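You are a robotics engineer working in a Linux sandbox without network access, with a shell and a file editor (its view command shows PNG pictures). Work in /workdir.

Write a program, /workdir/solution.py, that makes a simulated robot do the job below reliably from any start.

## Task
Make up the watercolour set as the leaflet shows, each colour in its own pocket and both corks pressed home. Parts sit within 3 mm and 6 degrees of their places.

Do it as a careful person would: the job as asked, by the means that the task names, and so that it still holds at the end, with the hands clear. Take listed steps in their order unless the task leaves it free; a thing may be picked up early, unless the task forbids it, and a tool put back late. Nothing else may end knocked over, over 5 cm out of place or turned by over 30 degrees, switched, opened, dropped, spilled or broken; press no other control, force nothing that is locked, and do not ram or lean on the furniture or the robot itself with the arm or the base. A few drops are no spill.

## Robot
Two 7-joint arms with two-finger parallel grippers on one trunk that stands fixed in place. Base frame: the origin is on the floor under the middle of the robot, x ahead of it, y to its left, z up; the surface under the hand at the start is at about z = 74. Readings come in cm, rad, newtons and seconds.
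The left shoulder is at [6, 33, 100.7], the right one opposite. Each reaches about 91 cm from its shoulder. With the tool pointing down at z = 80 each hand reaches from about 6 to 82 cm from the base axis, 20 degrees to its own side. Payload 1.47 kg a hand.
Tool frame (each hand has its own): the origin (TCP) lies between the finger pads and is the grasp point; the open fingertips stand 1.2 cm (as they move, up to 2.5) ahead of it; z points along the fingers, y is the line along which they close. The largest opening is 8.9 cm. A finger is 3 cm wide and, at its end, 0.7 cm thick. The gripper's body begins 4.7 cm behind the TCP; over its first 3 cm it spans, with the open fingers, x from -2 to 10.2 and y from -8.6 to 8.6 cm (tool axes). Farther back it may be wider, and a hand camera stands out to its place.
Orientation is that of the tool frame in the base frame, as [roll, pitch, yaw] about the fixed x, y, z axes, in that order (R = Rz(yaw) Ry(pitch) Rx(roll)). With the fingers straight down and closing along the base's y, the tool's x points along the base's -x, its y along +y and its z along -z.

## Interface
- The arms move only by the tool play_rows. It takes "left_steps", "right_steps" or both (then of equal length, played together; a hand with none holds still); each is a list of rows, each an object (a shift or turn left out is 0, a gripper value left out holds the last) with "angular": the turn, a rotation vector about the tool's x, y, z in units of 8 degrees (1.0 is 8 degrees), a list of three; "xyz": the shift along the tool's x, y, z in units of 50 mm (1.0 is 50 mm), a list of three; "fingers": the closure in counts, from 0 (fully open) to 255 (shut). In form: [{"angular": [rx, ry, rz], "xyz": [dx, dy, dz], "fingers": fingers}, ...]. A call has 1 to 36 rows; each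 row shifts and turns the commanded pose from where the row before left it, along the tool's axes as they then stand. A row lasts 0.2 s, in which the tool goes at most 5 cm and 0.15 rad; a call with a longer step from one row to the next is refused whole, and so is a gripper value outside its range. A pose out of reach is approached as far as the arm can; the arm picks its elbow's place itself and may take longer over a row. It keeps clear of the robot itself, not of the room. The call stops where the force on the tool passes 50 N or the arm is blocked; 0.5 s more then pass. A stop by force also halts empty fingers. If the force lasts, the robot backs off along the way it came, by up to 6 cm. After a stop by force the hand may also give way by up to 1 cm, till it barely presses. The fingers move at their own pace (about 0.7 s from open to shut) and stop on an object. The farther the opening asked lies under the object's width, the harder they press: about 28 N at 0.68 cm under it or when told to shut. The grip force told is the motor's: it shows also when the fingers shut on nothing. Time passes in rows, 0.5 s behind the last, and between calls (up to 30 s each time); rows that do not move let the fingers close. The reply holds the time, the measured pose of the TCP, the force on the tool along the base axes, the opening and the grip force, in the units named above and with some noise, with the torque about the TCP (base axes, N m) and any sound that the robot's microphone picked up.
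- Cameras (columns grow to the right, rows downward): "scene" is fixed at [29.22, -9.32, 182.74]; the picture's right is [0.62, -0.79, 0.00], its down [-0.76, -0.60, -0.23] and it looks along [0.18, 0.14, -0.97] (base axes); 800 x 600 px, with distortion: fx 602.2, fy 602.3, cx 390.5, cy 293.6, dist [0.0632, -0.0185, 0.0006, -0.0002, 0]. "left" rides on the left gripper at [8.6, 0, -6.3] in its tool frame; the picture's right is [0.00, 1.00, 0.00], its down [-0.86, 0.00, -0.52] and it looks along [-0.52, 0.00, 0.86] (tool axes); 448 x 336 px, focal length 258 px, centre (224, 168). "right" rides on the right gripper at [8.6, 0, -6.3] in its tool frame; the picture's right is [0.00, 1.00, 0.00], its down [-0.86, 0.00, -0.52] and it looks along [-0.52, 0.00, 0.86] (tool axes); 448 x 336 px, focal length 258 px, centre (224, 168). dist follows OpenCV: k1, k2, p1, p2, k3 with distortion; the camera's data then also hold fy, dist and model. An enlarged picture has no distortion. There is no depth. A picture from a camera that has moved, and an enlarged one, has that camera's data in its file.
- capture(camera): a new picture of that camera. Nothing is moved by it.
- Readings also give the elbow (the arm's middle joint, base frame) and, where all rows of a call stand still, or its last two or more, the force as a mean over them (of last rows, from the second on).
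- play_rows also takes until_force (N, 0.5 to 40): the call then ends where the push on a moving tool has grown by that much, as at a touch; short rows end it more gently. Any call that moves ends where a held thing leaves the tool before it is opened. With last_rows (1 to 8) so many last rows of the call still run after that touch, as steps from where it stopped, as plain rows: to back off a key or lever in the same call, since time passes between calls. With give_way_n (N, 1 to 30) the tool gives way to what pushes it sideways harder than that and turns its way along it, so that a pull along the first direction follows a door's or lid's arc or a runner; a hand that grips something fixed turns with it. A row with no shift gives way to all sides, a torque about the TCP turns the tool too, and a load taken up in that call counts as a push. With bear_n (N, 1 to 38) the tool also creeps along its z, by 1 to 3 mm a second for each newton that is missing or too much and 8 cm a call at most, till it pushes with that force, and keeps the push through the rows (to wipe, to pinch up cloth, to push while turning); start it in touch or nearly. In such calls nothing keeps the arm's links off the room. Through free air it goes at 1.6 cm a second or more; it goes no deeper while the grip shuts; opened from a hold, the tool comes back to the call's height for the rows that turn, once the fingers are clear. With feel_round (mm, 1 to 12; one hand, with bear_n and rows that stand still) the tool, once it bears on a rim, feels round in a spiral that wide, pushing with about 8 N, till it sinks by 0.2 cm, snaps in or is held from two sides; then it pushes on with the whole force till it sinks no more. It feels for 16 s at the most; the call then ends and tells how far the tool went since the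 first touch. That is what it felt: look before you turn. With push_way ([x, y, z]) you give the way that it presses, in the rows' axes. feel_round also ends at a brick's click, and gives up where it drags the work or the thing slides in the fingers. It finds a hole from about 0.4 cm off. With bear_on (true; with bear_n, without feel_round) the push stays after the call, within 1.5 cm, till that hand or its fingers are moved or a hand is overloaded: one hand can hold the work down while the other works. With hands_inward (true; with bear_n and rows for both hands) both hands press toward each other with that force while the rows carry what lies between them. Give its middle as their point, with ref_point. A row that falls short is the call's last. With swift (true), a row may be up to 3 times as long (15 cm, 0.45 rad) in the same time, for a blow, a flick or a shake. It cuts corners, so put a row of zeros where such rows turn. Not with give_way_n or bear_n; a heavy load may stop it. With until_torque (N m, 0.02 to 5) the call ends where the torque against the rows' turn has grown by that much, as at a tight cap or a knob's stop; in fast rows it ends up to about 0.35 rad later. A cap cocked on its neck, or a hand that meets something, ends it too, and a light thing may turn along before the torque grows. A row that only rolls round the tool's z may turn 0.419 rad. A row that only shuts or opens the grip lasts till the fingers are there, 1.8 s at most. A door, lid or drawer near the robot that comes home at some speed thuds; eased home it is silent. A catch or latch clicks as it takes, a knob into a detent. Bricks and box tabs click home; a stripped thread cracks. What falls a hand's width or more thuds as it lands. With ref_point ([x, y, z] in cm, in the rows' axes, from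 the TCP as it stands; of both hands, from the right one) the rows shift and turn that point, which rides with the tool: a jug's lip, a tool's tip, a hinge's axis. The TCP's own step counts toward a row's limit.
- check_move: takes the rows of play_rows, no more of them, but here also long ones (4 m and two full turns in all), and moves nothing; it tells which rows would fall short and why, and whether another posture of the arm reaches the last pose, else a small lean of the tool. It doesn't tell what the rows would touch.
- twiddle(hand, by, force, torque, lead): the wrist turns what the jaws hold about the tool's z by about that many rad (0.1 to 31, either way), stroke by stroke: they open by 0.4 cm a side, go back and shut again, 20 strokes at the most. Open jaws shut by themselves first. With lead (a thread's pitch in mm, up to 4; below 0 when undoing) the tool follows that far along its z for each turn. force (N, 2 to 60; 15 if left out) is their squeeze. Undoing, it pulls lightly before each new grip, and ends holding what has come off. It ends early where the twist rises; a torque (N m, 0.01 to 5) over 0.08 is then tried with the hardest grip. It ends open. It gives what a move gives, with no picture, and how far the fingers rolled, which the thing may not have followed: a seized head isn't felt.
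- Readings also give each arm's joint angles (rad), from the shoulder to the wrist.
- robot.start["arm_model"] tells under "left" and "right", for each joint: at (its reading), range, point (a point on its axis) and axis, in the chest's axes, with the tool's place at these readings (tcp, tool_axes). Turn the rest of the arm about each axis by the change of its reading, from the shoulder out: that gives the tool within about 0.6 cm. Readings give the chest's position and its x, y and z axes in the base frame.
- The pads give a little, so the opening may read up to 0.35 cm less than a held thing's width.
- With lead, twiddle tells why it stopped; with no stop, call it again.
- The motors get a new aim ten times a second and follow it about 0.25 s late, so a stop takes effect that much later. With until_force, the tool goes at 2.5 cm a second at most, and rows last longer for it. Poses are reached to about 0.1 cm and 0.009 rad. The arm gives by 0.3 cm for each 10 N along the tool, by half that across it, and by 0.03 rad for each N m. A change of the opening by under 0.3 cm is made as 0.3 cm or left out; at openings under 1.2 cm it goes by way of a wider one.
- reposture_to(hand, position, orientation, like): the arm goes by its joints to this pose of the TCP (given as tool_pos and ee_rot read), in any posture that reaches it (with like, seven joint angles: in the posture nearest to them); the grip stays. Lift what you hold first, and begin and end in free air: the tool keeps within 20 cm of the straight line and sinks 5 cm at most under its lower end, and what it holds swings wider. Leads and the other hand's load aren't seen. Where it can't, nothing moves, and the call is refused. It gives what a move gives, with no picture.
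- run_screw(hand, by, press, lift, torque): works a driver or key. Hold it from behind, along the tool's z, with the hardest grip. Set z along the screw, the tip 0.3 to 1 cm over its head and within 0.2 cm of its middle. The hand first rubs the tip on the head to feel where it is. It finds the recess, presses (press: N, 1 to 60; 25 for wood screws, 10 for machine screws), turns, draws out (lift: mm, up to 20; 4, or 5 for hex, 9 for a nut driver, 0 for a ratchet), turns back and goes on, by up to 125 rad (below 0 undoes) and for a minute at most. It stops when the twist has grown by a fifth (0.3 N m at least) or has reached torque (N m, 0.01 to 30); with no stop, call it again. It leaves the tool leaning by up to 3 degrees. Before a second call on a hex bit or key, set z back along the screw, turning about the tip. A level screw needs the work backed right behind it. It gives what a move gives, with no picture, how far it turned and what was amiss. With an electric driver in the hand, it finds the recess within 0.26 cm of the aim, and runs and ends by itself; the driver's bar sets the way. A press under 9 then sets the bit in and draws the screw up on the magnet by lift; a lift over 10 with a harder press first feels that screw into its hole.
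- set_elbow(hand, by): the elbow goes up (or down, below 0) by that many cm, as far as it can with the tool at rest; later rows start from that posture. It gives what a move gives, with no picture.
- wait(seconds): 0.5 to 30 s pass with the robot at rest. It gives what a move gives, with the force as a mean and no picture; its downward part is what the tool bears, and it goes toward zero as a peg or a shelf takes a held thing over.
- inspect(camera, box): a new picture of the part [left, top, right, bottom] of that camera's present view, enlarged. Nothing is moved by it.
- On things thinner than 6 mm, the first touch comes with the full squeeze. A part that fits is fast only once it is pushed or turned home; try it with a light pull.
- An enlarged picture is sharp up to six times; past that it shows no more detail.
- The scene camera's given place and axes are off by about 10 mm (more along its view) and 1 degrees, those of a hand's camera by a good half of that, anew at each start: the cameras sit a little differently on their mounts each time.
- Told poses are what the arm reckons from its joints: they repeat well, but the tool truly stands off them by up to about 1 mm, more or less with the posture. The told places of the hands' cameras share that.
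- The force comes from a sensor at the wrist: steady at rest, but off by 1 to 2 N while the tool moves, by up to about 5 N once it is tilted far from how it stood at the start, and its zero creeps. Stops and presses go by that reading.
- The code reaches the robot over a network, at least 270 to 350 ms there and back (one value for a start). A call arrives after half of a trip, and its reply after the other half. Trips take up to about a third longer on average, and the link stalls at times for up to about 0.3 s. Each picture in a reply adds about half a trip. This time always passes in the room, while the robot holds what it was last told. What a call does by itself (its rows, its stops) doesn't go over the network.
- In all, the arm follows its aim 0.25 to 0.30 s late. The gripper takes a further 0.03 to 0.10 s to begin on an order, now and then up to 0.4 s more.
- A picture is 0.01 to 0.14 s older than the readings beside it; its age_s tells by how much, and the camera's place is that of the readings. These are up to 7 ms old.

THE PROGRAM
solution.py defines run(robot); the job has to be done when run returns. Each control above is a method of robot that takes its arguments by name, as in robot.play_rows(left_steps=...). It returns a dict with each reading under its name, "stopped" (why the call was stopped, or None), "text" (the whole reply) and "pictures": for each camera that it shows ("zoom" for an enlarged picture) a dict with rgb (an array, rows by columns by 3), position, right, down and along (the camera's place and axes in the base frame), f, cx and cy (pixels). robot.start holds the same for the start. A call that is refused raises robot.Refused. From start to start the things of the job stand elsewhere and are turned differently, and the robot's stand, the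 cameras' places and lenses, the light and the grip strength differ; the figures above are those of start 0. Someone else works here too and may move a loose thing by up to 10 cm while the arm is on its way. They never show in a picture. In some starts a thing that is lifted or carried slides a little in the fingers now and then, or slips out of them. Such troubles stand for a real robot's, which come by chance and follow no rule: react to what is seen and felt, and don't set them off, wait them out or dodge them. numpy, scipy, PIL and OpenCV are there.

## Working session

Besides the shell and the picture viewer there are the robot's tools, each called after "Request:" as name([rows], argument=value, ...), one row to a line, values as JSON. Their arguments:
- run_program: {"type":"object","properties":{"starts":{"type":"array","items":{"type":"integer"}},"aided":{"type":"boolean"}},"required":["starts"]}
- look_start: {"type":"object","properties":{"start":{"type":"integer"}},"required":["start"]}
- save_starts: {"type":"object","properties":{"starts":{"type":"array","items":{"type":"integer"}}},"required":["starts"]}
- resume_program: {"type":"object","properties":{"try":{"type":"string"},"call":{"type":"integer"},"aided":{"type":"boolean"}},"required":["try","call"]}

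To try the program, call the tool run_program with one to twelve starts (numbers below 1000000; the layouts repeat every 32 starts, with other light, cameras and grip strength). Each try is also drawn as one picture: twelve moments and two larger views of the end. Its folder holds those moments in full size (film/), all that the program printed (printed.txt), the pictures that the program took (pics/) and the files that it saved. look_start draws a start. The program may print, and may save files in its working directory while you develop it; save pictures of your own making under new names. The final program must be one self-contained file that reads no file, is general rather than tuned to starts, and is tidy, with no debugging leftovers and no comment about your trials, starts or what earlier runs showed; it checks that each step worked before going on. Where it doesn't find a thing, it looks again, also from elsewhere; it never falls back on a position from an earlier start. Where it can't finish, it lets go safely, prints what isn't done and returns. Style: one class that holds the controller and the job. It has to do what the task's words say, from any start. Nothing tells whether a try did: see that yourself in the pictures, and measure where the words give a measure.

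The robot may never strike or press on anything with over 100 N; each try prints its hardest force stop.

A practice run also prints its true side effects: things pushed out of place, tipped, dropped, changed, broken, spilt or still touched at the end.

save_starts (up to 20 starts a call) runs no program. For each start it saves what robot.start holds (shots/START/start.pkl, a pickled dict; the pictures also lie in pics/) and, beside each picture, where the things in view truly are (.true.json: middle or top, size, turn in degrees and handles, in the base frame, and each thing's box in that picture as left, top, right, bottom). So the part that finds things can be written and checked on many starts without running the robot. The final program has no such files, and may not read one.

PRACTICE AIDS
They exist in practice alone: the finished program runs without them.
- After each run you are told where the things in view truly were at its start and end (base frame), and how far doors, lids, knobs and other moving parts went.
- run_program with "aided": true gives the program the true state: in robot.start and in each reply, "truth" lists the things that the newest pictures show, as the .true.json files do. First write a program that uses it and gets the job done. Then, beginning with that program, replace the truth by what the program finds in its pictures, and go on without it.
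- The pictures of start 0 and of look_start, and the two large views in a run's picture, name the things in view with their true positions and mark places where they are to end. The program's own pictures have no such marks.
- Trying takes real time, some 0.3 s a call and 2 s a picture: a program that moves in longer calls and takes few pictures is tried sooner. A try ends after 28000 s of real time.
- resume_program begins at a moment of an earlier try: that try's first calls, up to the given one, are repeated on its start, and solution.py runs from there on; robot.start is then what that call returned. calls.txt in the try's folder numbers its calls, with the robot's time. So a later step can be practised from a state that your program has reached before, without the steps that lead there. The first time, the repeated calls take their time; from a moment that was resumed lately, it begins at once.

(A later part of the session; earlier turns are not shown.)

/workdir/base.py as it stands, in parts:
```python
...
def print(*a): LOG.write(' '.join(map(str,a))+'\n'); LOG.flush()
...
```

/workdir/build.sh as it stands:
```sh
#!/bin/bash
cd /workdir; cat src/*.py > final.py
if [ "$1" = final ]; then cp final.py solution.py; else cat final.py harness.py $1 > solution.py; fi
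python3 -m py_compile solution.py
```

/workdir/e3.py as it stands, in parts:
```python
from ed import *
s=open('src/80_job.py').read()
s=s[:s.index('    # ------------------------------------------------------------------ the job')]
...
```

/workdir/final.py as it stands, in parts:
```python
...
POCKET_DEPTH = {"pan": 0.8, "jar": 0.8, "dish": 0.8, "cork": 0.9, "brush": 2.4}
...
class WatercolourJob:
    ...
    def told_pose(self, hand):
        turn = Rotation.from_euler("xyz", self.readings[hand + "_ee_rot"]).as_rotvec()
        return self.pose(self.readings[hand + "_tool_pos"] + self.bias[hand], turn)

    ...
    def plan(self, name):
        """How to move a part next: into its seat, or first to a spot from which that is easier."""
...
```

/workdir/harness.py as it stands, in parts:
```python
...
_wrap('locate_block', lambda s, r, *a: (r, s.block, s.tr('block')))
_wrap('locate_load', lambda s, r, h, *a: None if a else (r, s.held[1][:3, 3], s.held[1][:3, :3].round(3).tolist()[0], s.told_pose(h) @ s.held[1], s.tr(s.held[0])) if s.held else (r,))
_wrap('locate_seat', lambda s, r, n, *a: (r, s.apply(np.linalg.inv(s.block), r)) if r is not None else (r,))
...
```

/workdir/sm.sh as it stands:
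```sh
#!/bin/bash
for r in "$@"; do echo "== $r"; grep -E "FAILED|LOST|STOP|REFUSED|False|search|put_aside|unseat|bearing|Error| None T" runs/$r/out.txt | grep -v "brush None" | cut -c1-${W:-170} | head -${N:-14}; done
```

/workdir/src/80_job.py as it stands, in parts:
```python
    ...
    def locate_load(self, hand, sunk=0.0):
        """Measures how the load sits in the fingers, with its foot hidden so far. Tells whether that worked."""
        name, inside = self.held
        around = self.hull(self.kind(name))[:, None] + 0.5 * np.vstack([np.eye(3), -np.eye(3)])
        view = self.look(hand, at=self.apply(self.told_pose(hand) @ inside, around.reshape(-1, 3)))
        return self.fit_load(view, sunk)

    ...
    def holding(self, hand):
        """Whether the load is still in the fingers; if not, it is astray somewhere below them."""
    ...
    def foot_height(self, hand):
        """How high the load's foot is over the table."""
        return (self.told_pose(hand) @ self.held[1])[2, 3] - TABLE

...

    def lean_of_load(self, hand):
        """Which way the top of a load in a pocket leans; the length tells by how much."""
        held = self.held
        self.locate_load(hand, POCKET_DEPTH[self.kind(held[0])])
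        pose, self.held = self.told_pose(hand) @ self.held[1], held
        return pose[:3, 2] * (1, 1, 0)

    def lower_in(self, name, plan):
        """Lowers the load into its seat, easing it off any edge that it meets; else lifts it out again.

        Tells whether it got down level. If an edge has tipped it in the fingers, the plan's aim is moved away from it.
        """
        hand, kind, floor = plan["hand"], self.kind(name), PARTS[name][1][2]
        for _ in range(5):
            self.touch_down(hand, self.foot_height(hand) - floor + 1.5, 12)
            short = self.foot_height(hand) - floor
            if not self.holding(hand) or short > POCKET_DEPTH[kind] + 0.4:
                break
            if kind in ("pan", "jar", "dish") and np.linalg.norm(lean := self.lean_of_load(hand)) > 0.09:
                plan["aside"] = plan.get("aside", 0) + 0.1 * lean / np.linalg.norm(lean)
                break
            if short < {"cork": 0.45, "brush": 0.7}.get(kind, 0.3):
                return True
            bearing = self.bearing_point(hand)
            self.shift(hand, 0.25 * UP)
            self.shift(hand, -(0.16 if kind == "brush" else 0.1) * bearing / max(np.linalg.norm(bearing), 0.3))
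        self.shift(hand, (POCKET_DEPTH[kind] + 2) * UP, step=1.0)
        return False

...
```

```bash
cd /workdir && cp -r src src_v039 && python3 - <<'E'
p='src/80_job.py'; s=open(p).read()
a=s.index('    def lean_of_load(self, hand):'); b=s.index('    def lower_in(self, name, plan):')
s=s[:a]+s[b:]
old='''            short = self.foot_height(hand) - floor
            if not self.holding(hand) or short > POCKET_DEPTH[kind] + 0.4:
                break
            if kind in ("pan", "jar", "dish") and np.linalg.norm(lean := self.lean_of_load(hand)) > 0.09:
                plan["aside"] = plan.get("aside", 0) + 0.1 * lean / np.linalg.norm(lean)
                break
            if short < {"cork": 0.45, "brush": 0.7}.get(kind, 0.3):
                return True
'''
new='''            if not self.holding(hand) or self.foot_height(hand) - floor > POCKET_DEPTH[kind] + 0.4:
                break
            if kind in ("pan", "jar", "dish") and self.locate_load(hand, POCKET_DEPTH[kind]):
                lean = (self.told_pose(hand) @ self.held[1])[:3, 2] * (1, 1, 0)
                if np.linalg.norm(lean) > 0.09:
                    plan["aside"] = plan.get("aside", 0) + 0.1 * lean / np.linalg.norm(lean)
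                    break
            if self.foot_height(hand) - floor < {"cork": 0.45, "brush": 0.7}.get(kind, 0.3):
                return True
'''
assert s.count(old)==1; open(p,'w').write(s.replace(old,new))
E
sed -i "s/_wrap('locate_load', lambda s, r, h, \*a: None if a else (r,/_wrap('locate_load', lambda s, r, h, *a: (r, a,/" harness.py; cat cock.py; ./build.sh cock.py && echo ok
```

```text
_crng = None; _cocked = set(); _blind = set()
_lower_in = Dev.lower_in; _lean = Dev.lean_of_load
def _lower(self, name, plan):
    global _crng
    hand = plan['hand']
    if _crng is None: _crng = np.random.default_rng(int(abs(self.robot.start['left_tool_pos'][0] * 1000 + self.robot.start['pictures']['scene']['position'][0] * 100)) + 2)
    _blind.clear()
    if self.kind(name) in ('pan', 'jar', 'dish', 'brush') and name not in _cocked:
        _cocked.add(name); h = self.stance[hand][3]
        d = _crng.choice([-1, 1]) * _crng.uniform(0.13, 0.27) * np.array([1, 0])
        if _crng.random() < 0.35: d = d[::-1]
        if name == 'dish' and BLIND: _blind.add(name); d = np.array([0.22, 0])
        w = self.apply(self.upright(0, 0, 0, h), (*d, -0.3))
        self.shift(hand, 0.3 * UP); self.shift(hand, w); self.note('OFFSET', name, d, w[:2], self.readings[hand + '_grasp_force'], hand)
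    return _lower_in(self, name, plan)
Dev.lower_in = _lower
Dev.lean_of_load = lambda s, h: np.zeros(3) if _blind else _lean(s, h)
def _td(self, h, d, f):
    r = WatercolourJob.touch_down(self, h, d, f)
    if self.held and f == 12: self.note('touch_down short', self.foot_height(h) - PARTS[self.held[0]][1][2], self.tr(self.held[0]))
    return r
Dev.touch_down = _td
BLIND = False
ok
```

Request:
run_program(starts=[412,1045,1090,137], aided=true)

```text
start 412: the program crashed; ended at 0 s after 0 calls; force stops 0; side effects: none; picture: runs/043_start412/film.png
truly, at the start (base frame, cm): beech paint block middle [60.0, -1.4, 76.1], turned -87.0 degrees; yellow paint pan middle [78.4, 14.1, 74.9], turned 171.0 degrees; orange paint pan middle [61.2, 38.8, 74.9], turned 146.0 degrees; red paint pan middle [47.4, 20.4, 74.9], turned -69.0 degrees; pink paint pan middle [48.2, 50.5, 74.9], turned 125.0 degrees; purple paint pan middle [71.8, -5.1, 74.9], turned -126.0 degrees; blue paint pan middle [53.4, 39.2, 74.9], turned 74.0 degrees; green paint pan middle [41.4, 21.1, 74.9], turned 4.0 degrees; black paint pan middle [61.5, 17.8, 74.9], turned -130.0 degrees; teal water jar middle [67.1, -27.1, 76.0], turned -156.0 degrees; grey water jar middle [42.6, 2.5, 76.0], turned 119.0 degrees; mixing dish middle [46.4, -5.8, 74.9], turned 44.0 degrees; wash brush middle [73.7, -16.5, 80.9], turned -60.0 degrees; cork stopper middle [41.7, -34.7, 75.0], turned 43.0 degrees; cork stopper middle [65.2, -36.9, 75.0], turned 170.0 degrees; drilled brush block middle [73.7, -16.5, 75.5], turned -60.0 degrees
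truly, at the end (base frame, cm): beech paint block middle [60.0, -1.4, 76.1], turned -87.0 degrees; yellow paint pan middle [78.4, 14.1, 74.9], turned 171.0 degrees; orange paint pan middle [61.2, 38.8, 74.9], turned 146.0 degrees; red paint pan middle [47.4, 20.4, 74.9], turned -69.0 degrees; pink paint pan middle [48.2, 50.5, 74.9], turned 125.0 degrees; purple paint pan middle [71.8, -5.1, 74.9], turned -126.0 degrees; blue paint pan middle [53.4, 39.2, 74.9], turned 74.0 degrees; green paint pan middle [41.4, 21.1, 74.9], turned 4.0 degrees; black paint pan middle [61.5, 17.8, 74.9], turned -130.0 degrees; teal water jar middle [67.1, -27.1, 76.0], turned -156.0 degrees; grey water jar middle [42.6, 2.5, 76.0], turned 119.0 degrees; mixing dish middle [46.4, -5.8, 74.9], turned 44.0 degrees; wash brush middle [73.7, -16.5, 80.9], turned -60.0 degrees; cork stopper middle [41.7, -34.7, 75.0], turned 43.0 degrees; cork stopper middle [65.2, -36.9, 75.0], turned 170.0 degrees; drilled brush block middle [73.7, -16.5, 75.5], turned -60.0 degrees
Traceback (most recent call last):
  File "solution.py", line 2000, in <module>
    _lower_in = Dev.lower_in; _lean = Dev.lean_of_load
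                                      ^^^^^^^^^^^^^^^^
AttributeError: type object 'Dev' has no attribute 'lean_of_load'

start 1045: the program crashed; ended at 0 s after 0 calls; force stops 0; side effects: none; picture: runs/043_start1045/film.png
truly, at the start (base frame, cm): beech paint block middle [68.6, -10.9, 76.1], turned -87.0 degrees; yellow paint pan middle [54.9, -5.1, 74.9], turned -122.0 degrees; orange paint pan middle [78.5, 21.3, 74.9], turned -63.0 degrees; red paint pan middle [61.8, 9.8, 74.9], turned 120.0 degrees; pink paint pan middle [52.3, 37.0, 74.9], turned -80.0 degrees; purple paint pan middle [47.4, 22.1, 74.9], turned -41.0 degrees; blue paint pan middle [65.4, 28.7, 74.9], turned 83.0 degrees; green paint pan middle [82.2, 3.2, 74.9], turned 105.0 degrees; black paint pan middle [48.5, 27.9, 74.9], turned -117.0 degrees; teal water jar middle [63.3, -33.7, 76.0], turned -87.0 degrees; grey water jar middle [66.5, -48.0, 76.0], turned 167.0 degrees; mixing dish middle [55.9, -12.3, 74.9], turned 16.0 degrees; wash brush middle [74.9, -37.7, 80.9], turned -120.0 degrees; cork stopper middle [62.0, -39.1, 75.0], turned -93.0 degrees; cork stopper middle [50.6, -19.5, 75.0], turned 153.0 degrees; drilled brush block middle [74.9, -37.7, 75.5], turned -120.0 degrees
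truly, at the end (base frame, cm): beech paint block middle [68.6, -10.9, 76.1], turned -87.0 degrees; yellow paint pan middle [54.9, -5.1, 74.9], turned -122.0 degrees; orange paint pan middle [78.5, 21.3, 74.9], turned -63.0 degrees; red paint pan middle [61.8, 9.8, 74.9], turned 120.0 degrees; pink paint pan middle [52.3, 37.0, 74.9], turned -80.0 degrees; purple paint pan middle [47.4, 22.1, 74.9], turned -41.0 degrees; blue paint pan middle [65.4, 28.7, 74.9], turned 83.0 degrees; green paint pan middle [82.2, 3.2, 74.9], turned 105.0 degrees; black paint pan middle [48.5, 27.9, 74.9], turned -117.0 degrees; teal water jar middle [63.3, -33.7, 76.0], turned -87.0 degrees; grey water jar middle [66.5, -48.0, 76.0], turned 167.0 degrees; mixing dish middle [55.9, -12.3, 74.9], turned 16.0 degrees; wash brush middle [74.9, -37.7, 80.9], turned -120.0 degrees; cork stopper middle [62.0, -39.1, 75.0], turned -93.0 degrees; cork stopper middle [50.6, -19.5, 75.0], turned 153.0 degrees; drilled brush block middle [74.9, -37.7, 75.5], turned -120.0 degrees
Traceback (most recent call last):
  File "solution.py", line 2000, in <module>
    _lower_in = Dev.lower_in; _lean = Dev.lean_of_load
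                                      ^^^^^^^^^^^^^^^^
AttributeError: type object 'Dev' has no attribute 'lean_of_load'

start 1090: the program crashed; ended at 0 s after 0 calls; force stops 0; side effects: none; picture: runs/043_start1090/film.png
truly, at the start (base frame, cm): beech paint block middle [57.4, 4.3, 76.1], turned -176.0 degrees; yellow paint pan middle [45.4, 34.6, 74.9], turned -104.0 degrees; orange paint pan middle [63.8, 18.1, 74.9], turned -67.0 degrees; red paint pan middle [63.5, 30.2, 74.9], turned 151.0 degrees; pink paint pan middle [46.5, 21.3, 74.9], turned 9.0 degrees; purple paint pan middle [49.2, -9.5, 74.9], turned 57.0 degrees; blue paint pan middle [60.3, 37.8, 74.9], turned 113.0 degrees; green paint pan middle [40.9, 18.6, 74.9], turned 28.0 degrees; black paint pan middle [46.6, 48.4, 74.9], turned 173.0 degrees; teal water jar middle [52.5, -16.6, 76.0], turned 16.0 degrees; grey water jar middle [40.9, -15.2, 76.0], turned -135.0 degrees; mixing dish middle [61.7, -9.2, 74.9], turned -80.0 degrees; wash brush middle [61.0, -22.5, 80.9], turned -122.0 degrees; cork stopper middle [47.9, -45.4, 75.0], turned 131.0 degrees; cork stopper middle [70.0, -42.1, 75.0], turned -157.0 degrees; drilled brush block middle [61.0, -22.5, 75.5], turned -122.0 degrees
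truly, at the end (base frame, cm): beech paint block middle [57.4, 4.3, 76.1], turned -176.0 degrees; yellow paint pan middle [45.4, 34.6, 74.9], turned -104.0 degrees; orange paint pan middle [63.8, 18.1, 74.9], turned -67.0 degrees; red paint pan middle [63.5, 30.2, 74.9], turned 151.0 degrees; pink paint pan middle [46.5, 21.3, 74.9], turned 9.0 degrees; purple paint pan middle [49.2, -9.5, 74.9], turned 57.0 degrees; blue paint pan middle [60.3, 37.8, 74.9], turned 113.0 degrees; green paint pan middle [40.9, 18.6, 74.9], turned 28.0 degrees; black paint pan middle [46.6, 48.4, 74.9], turned 173.0 degrees; teal water jar middle [52.5, -16.6, 76.0], turned 16.0 degrees; grey water jar middle [40.9, -15.2, 76.0], turned -135.0 degrees; mixing dish middle [61.7, -9.2, 74.9], turned -80.0 degrees; wash brush middle [61.0, -22.5, 80.9], turned -122.0 degrees; cork stopper middle [47.9, -45.4, 75.0], turned 131.0 degrees; cork stopper middle [70.0, -42.1, 75.0], turned -157.0 degrees; drilled brush block middle [61.0, -22.5, 75.5], turned -122.0 degrees
Traceback (most recent call last):
  File "solution.py", line 2000, in <module>
    _lower_in = Dev.lower_in; _lean = Dev.lean_of_load
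                                      ^^^^^^^^^^^^^^^^
AttributeError: type object 'Dev' has no attribute 'lean_of_load'

start 137: the program crashed; ended at 0 s after 0 calls; force stops 0; side effects: none; picture: runs/043_start137/film.png
truly, at the start (base frame, cm): beech paint block middle [68.0, 2.8, 76.1], turned 88.0 degrees; yellow paint pan middle [55.9, -2.1, 74.9], turned 8.0 degrees; orange paint pan middle [39.2, 5.7, 74.9], turned -107.0 degrees; red paint pan middle [60.0, 34.2, 74.9], turned -78.0 degrees; pink paint pan middle [45.4, 34.8, 74.9], turned -98.0 degrees; purple paint pan middle [54.3, 3.6, 74.9], turned -71.0 degrees; blue paint pan middle [46.4, 24.7, 74.9], turned -152.0 degrees; green paint pan middle [45.4, 10.9, 74.9], turned -94.0 degrees; black paint pan middle [47.1, 42.8, 74.9], turned 14.0 degrees; teal water jar middle [56.7, -38.7, 76.0], turned -132.0 degrees; grey water jar middle [43.2, -48.7, 76.0], turned -99.0 degrees; mixing dish middle [60.3, -24.2, 74.9], turned -20.0 degrees; wash brush middle [72.8, -25.2, 80.9], turned -120.0 degrees; cork stopper middle [51.4, -11.9, 75.0], turned -150.0 degrees; cork stopper middle [40.1, -12.7, 75.0], turned 85.0 degrees; drilled brush block middle [72.8, -25.2, 75.5], turned -120.0 degrees
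truly, at the end (base frame, cm): beech paint block middle [68.0, 2.8, 76.1], turned 88.0 degrees; yellow paint pan middle [55.9, -2.1, 74.9], turned 8.0 degrees; orange paint pan middle [39.2, 5.7, 74.9], turned -107.0 degrees; red paint pan middle [60.0, 34.2, 74.9], turned -78.0 degrees; pink paint pan middle [45.4, 34.8, 74.9], turned -98.0 degrees; purple paint pan middle [54.3, 3.6, 74.9], turned -71.0 degrees; blue paint pan middle [46.4, 24.7, 74.9], turned -152.0 degrees; green paint pan middle [45.4, 10.9, 74.9], turned -94.0 degrees; black paint pan middle [47.1, 42.8, 74.9], turned 14.0 degrees; teal water jar middle [56.7, -38.7, 76.0], turned -132.0 degrees; grey water jar middle [43.2, -48.7, 76.0], turned -99.0 degrees; mixing dish middle [60.3, -24.2, 74.9], turned -20.0 degrees; wash brush middle [72.8, -25.2, 80.9], turned -120.0 degrees; cork stopper middle [51.4, -11.9, 75.0], turned -150.0 degrees; cork stopper middle [40.1, -12.7, 75.0], turned 85.0 degrees; drilled brush block middle [72.8, -25.2, 75.5], turned -120.0 degrees
Traceback (most recent call last):
  File "solution.py", line 2000, in <module>
    _lower_in = Dev.lower_in; _lean = Dev.lean_of_load
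                                      ^^^^^^^^^^^^^^^^
AttributeError: type object 'Dev' has no attribute 'lean_of_load'
```

```bash
cd /workdir && sed -i 's/; _lean = Dev.lean_of_load//; /^Dev.lean_of_load/d' cock.py && ./build.sh cock.py && (cd /tmp && python3 -c "import runpy; runpy.run_path('/workdir/solution.py'); print('loads')")
```

```text
loads
```

Request:
run_program(starts=[412,1045,1090,137], aided=true)

```text
start 412: the program ran to its end; ended at 591 s after 322 calls; force stops 0; side effects: none; picture: runs/044_start412/film.png
truly, at the start (base frame, cm): beech paint block middle [60.0, -1.4, 76.1], turned -87.0 degrees; yellow paint pan middle [78.4, 14.1, 74.9], turned 171.0 degrees; orange paint pan middle [61.2, 38.8, 74.9], turned 146.0 degrees; red paint pan middle [47.4, 20.4, 74.9], turned -69.0 degrees; pink paint pan middle [48.2, 50.5, 74.9], turned 125.0 degrees; purple paint pan middle [71.8, -5.1, 74.9], turned -126.0 degrees; blue paint pan middle [53.4, 39.2, 74.9], turned 74.0 degrees; green paint pan middle [41.4, 21.1, 74.9], turned 4.0 degrees; black paint pan middle [61.5, 17.8, 74.9], turned -130.0 degrees; teal water jar middle [67.1, -27.1, 76.0], turned -156.0 degrees; grey water jar middle [42.6, 2.5, 76.0], turned 119.0 degrees; mixing dish middle [46.4, -5.8, 74.9], turned 44.0 degrees; wash brush middle [73.7, -16.5, 80.9], turned -60.0 degrees; cork stopper middle [41.7, -34.7, 75.0], turned 43.0 degrees; cork stopper middle [65.2, -36.9, 75.0], turned 170.0 degrees; drilled brush block middle [73.7, -16.5, 75.5], turned -60.0 degrees
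truly, at the end (base frame, cm): beech paint block middle [60.0, -1.4, 76.1], turned -87.0 degrees; yellow paint pan middle [62.8, 10.3, 76.7], turned 93.0 degrees; orange paint pan middle [63.1, 6.4, 76.7], turned 93.0 degrees; red paint pan middle [63.2, 2.4, 76.7], turned -87.0 degrees; pink paint pan middle [63.5, -1.6, 76.7], turned 92.0 degrees; purple paint pan middle [56.1, 10.0, 76.7], turned -87.0 degrees; blue paint pan middle [56.2, 6.0, 76.7], turned -87.0 degrees; green paint pan middle [56.4, 2.1, 76.7], turned -87.0 degrees; black paint pan middle [56.6, -1.9, 76.7], turned 93.0 degrees; teal water jar middle [63.9, -6.8, 77.8], turned -108.0 degrees; grey water jar middle [64.2, -12.8, 77.8], turned 125.0 degrees; mixing dish middle [56.7, -8.0, 76.7], turned 66.0 degrees; wash brush middle [57.1, -14.0, 82.1], turned -53.0 degrees; cork stopper middle [64.2, -12.8, 80.0], turned 51.0 degrees; cork stopper middle [63.9, -6.8, 80.0], turned -162.0 degrees
The set is made up.

start 1045: the program ran to its end; ended at 777 s after 391 calls; force stops 0; side effects: none; picture: runs/044_start1045/film.png
truly, at the start (base frame, cm): beech paint block middle [68.6, -10.9, 76.1], turned -87.0 degrees; yellow paint pan middle [54.9, -5.1, 74.9], turned -122.0 degrees; orange paint pan middle [78.5, 21.3, 74.9], turned -63.0 degrees; red paint pan middle [61.8, 9.8, 74.9], turned 120.0 degrees; pink paint pan middle [52.3, 37.0, 74.9], turned -80.0 degrees; purple paint pan middle [47.4, 22.1, 74.9], turned -41.0 degrees; blue paint pan middle [65.4, 28.7, 74.9], turned 83.0 degrees; green paint pan middle [82.2, 3.2, 74.9], turned 105.0 degrees; black paint pan middle [48.5, 27.9, 74.9], turned -117.0 degrees; teal water jar middle [63.3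, -33.7, 76.0], turned -87.0 degrees; grey water jar middle [66.5, -48.0, 76.0], turned 167.0 degrees; mixing dish middle [55.9, -12.3, 74.9], turned 16.0 degrees; wash brush middle [74.9, -37.7, 80.9], turned -120.0 degrees; cork stopper middle [62.0, -39.1, 75.0], turned -93.0 degrees; cork stopper middle [50.6, -19.5, 75.0], turned 153.0 degrees; drilled brush block middle [74.9, -37.7, 75.5], turned -120.0 degrees
truly, at the end (base frame, cm): beech paint block middle [68.7, -10.9, 76.1], turned -87.0 degrees; yellow paint pan middle [71.5, 0.9, 76.7], turned -87.0 degrees; orange paint pan middle [71.7, -3.1, 76.7], turned -87.0 degrees; red paint pan middle [72.0, -7.1, 76.7], turned 93.0 degrees; pink paint pan middle [72.2, -11.1, 76.7], turned -87.0 degrees; purple paint pan middle [64.7, 0.5, 76.7], turned -87.0 degrees; blue paint pan middle [64.9, -3.5, 76.7], turned -87.0 degrees; green paint pan middle [65.2, -7.5, 76.7], turned 93.0 degrees; black paint pan middle [65.3, -11.5, 76.7], turned -87.0 degrees; teal water jar middle [72.6, -16.3, 77.8], turned -134.0 degrees; grey water jar middle [72.9, -22.3, 77.8], turned -124.0 degrees; mixing dish middle [65.5, -17.5, 76.7], turned 52.0 degrees; wash brush middle [65.7, -23.5, 82.1], turned -108.0 degrees; cork stopper middle [72.6, -16.3, 80.0], turned -72.0 degrees; cork stopper middle [72.9, -22.3, 80.0], turned 144.0 degrees; drilled brush block middle [74.9, -37.7, 75.5], turned -120.0 degrees
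The set is made up.

start 1090: the program ran to its end; ended at 627 s after 347 calls; force stops 0; side effects: none; picture: runs/044_start1090/film.png
truly, at the start (base frame, cm): beech paint block middle [57.4, 4.3, 76.1], turned -176.0 degrees; yellow paint pan middle [45.4, 34.6, 74.9], turned -104.0 degrees; orange paint pan middle [63.8, 18.1, 74.9], turned -67.0 degrees; red paint pan middle [63.5, 30.2, 74.9], turned 151.0 degrees; pink paint pan middle [46.5, 21.3, 74.9], turned 9.0 degrees; purple paint pan middle [49.2, -9.5, 74.9], turned 57.0 degrees; blue paint pan middle [60.3, 37.8, 74.9], turned 113.0 degrees; green paint pan middle [40.9, 18.6, 74.9], turned 28.0 degrees; black paint pan middle [46.6, 48.4, 74.9], turned 173.0 degrees; teal water jar middle [52.5, -16.6, 76.0], turned 16.0 degrees; grey water jar middle [40.9, -15.2, 76.0], turned -135.0 degrees; mixing dish middle [61.7, -9.2, 74.9], turned -80.0 degrees; wash brush middle [61.0, -22.5, 80.9], turned -122.0 degrees; cork stopper middle [47.9, -45.4, 75.0], turned 131.0 degrees; cork stopper middle [70.0, -42.1, 75.0], turned -157.0 degrees; drilled brush block middle [61.0, -22.5, 75.5], turned -122.0 degrees
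truly, at the end (base frame, cm): beech paint block middle [57.4, 4.3, 76.1], turned -176.0 degrees; yellow paint pan middle [69.2, 1.8, 76.7], turned -176.0 degrees; orange paint pan middle [65.2, 1.5, 76.7], turned 4.0 degrees; red paint pan middle [61.2, 1.2, 76.7], turned -176.0 degrees; pink paint pan middle [57.2, 1.0, 76.7], turned 4.0 degrees; purple paint pan middle [68.7, 8.6, 76.7], turned 4.0 degrees; blue paint pan middle [64.7, 8.2, 76.7], turned -176.0 degrees; green paint pan middle [60.8, 7.9, 76.7], turned 4.0 degrees; black paint pan middle [56.8, 7.7, 76.7], turned -176.0 degrees; teal water jar middle [52.1, 0.4, 77.8], turned 57.0 degrees; grey water jar middle [46.1, 0.0, 77.8], turned -119.0 degrees; mixing dish middle [50.8, 7.5, 76.7], turned -45.0 degrees; wash brush middle [44.7, 7.0, 82.1], turned -87.0 degrees; cork stopper middle [46.1, 0.0, 80.0], turned -168.0 degrees; cork stopper middle [52.1, 0.4, 80.0], turned -114.0 degrees; drilled brush block middle [61.0, -22.5, 75.5], turned -122.0 degrees
The set is made up.

start 137: the program ran to its end; ended at 759 s after 379 calls; force stops 0; side effects: none; picture: runs/044_start137/film.png
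truly, at the start (base frame, cm): beech paint block middle [68.0, 2.8, 76.1], turned 88.0 degrees; yellow paint pan middle [55.9, -2.1, 74.9], turned 8.0 degrees; orange paint pan middle [39.2, 5.7, 74.9], turned -107.0 degrees; red paint pan middle [60.0, 34.2, 74.9], turned -78.0 degrees; pink paint pan middle [45.4, 34.8, 74.9], turned -98.0 degrees; purple paint pan middle [54.3, 3.6, 74.9], turned -71.0 degrees; blue paint pan middle [46.4, 24.7, 74.9], turned -152.0 degrees; green paint pan middle [45.4, 10.9, 74.9], turned -94.0 degrees; black paint pan middle [47.1, 42.8, 74.9], turned 14.0 degrees; teal water jar middle [56.7, -38.7, 76.0], turned -132.0 degrees; grey water jar middle [43.2, -48.7, 76.0], turned -99.0 degrees; mixing dish middle [60.3, -24.2, 74.9], turned -20.0 degrees; wash brush middle [72.8, -25.2, 80.9], turned -120.0 degrees; cork stopper middle [51.4, -11.9, 75.0], turned -150.0 degrees; cork stopper middle [40.1, -12.7, 75.0], turned 85.0 degrees; drilled brush block middle [72.8, -25.2, 75.5], turned -120.0 degrees
truly, at the end (base frame, cm): beech paint block middle [68.0, 2.8, 76.1], turned 88.0 degrees; yellow paint pan middle [64.1, -8.7, 76.7], turned -92.0 degrees; orange paint pan middle [64.3, -4.7, 76.7], turned -92.0 degrees; red paint pan middle [64.5, -0.7, 76.7], turned -92.0 degrees; pink paint pan middle [64.6, 3.3, 76.7], turned 88.0 degrees; purple paint pan middle [71.0, -8.9, 76.7], turned -92.0 degrees; blue paint pan middle [71.1, -4.9, 76.7], turned -92.0 degrees; green paint pan middle [71.2, -1.0, 76.7], turned -92.0 degrees; black paint pan middle [71.4, 3.0, 76.7], turned -92.0 degrees; teal water jar middle [64.6, 8.6, 77.8], turned -78.0 degrees; grey water jar middle [64.9, 14.5, 77.8], turned -22.0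 degrees; mixing dish middle [71.8, 9.1, 76.7], turned 21.0 degrees; wash brush middle [72.0, 15.0, 82.1], turned -91.0 degrees; cork stopper middle [64.6, 8.6, 80.0], turned -138.0 degrees; cork stopper middle [64.9, 14.5, 80.0], turned 135.0 degrees
The set is made up.
```

```bash
cd /workdir && N=8 W=150 ./sm.sh 044_start412 044_start1045 044_start1090 044_start137 | grep -v bearing; ./build.sh final && cp solution.py /tmp/solution_v045.py && tail -5 solution.py && awk 'length>120' solution.py | wc -l; ls runs | grep -E "start4[45][0-9]$"
```

```text
== 044_start412
[139 265s]   lower_in purple pan False 3.42
== 044_start1045
[87 191s]   search red pan True
[87 191s] pick red pan False 8.83 None
[269 550s]     STOP play_rows stopped in row 5 (right hand): the held thing left the tool; the commanded pose is now the measured one
== 044_start1090
[46 113s]   search black pan True
== 044_start137
[59 140s]   search grey jar True
[88 194s]     holding LOST 4.41
[89 195s]   take orange pan False 4.41
[89 195s] pick orange pan False 4.41 None
        print("Not done: " + ", ".join(missing) if missing else "The set is made up.")


def run(robot):
    WatercolourJob(robot).run()
0
```

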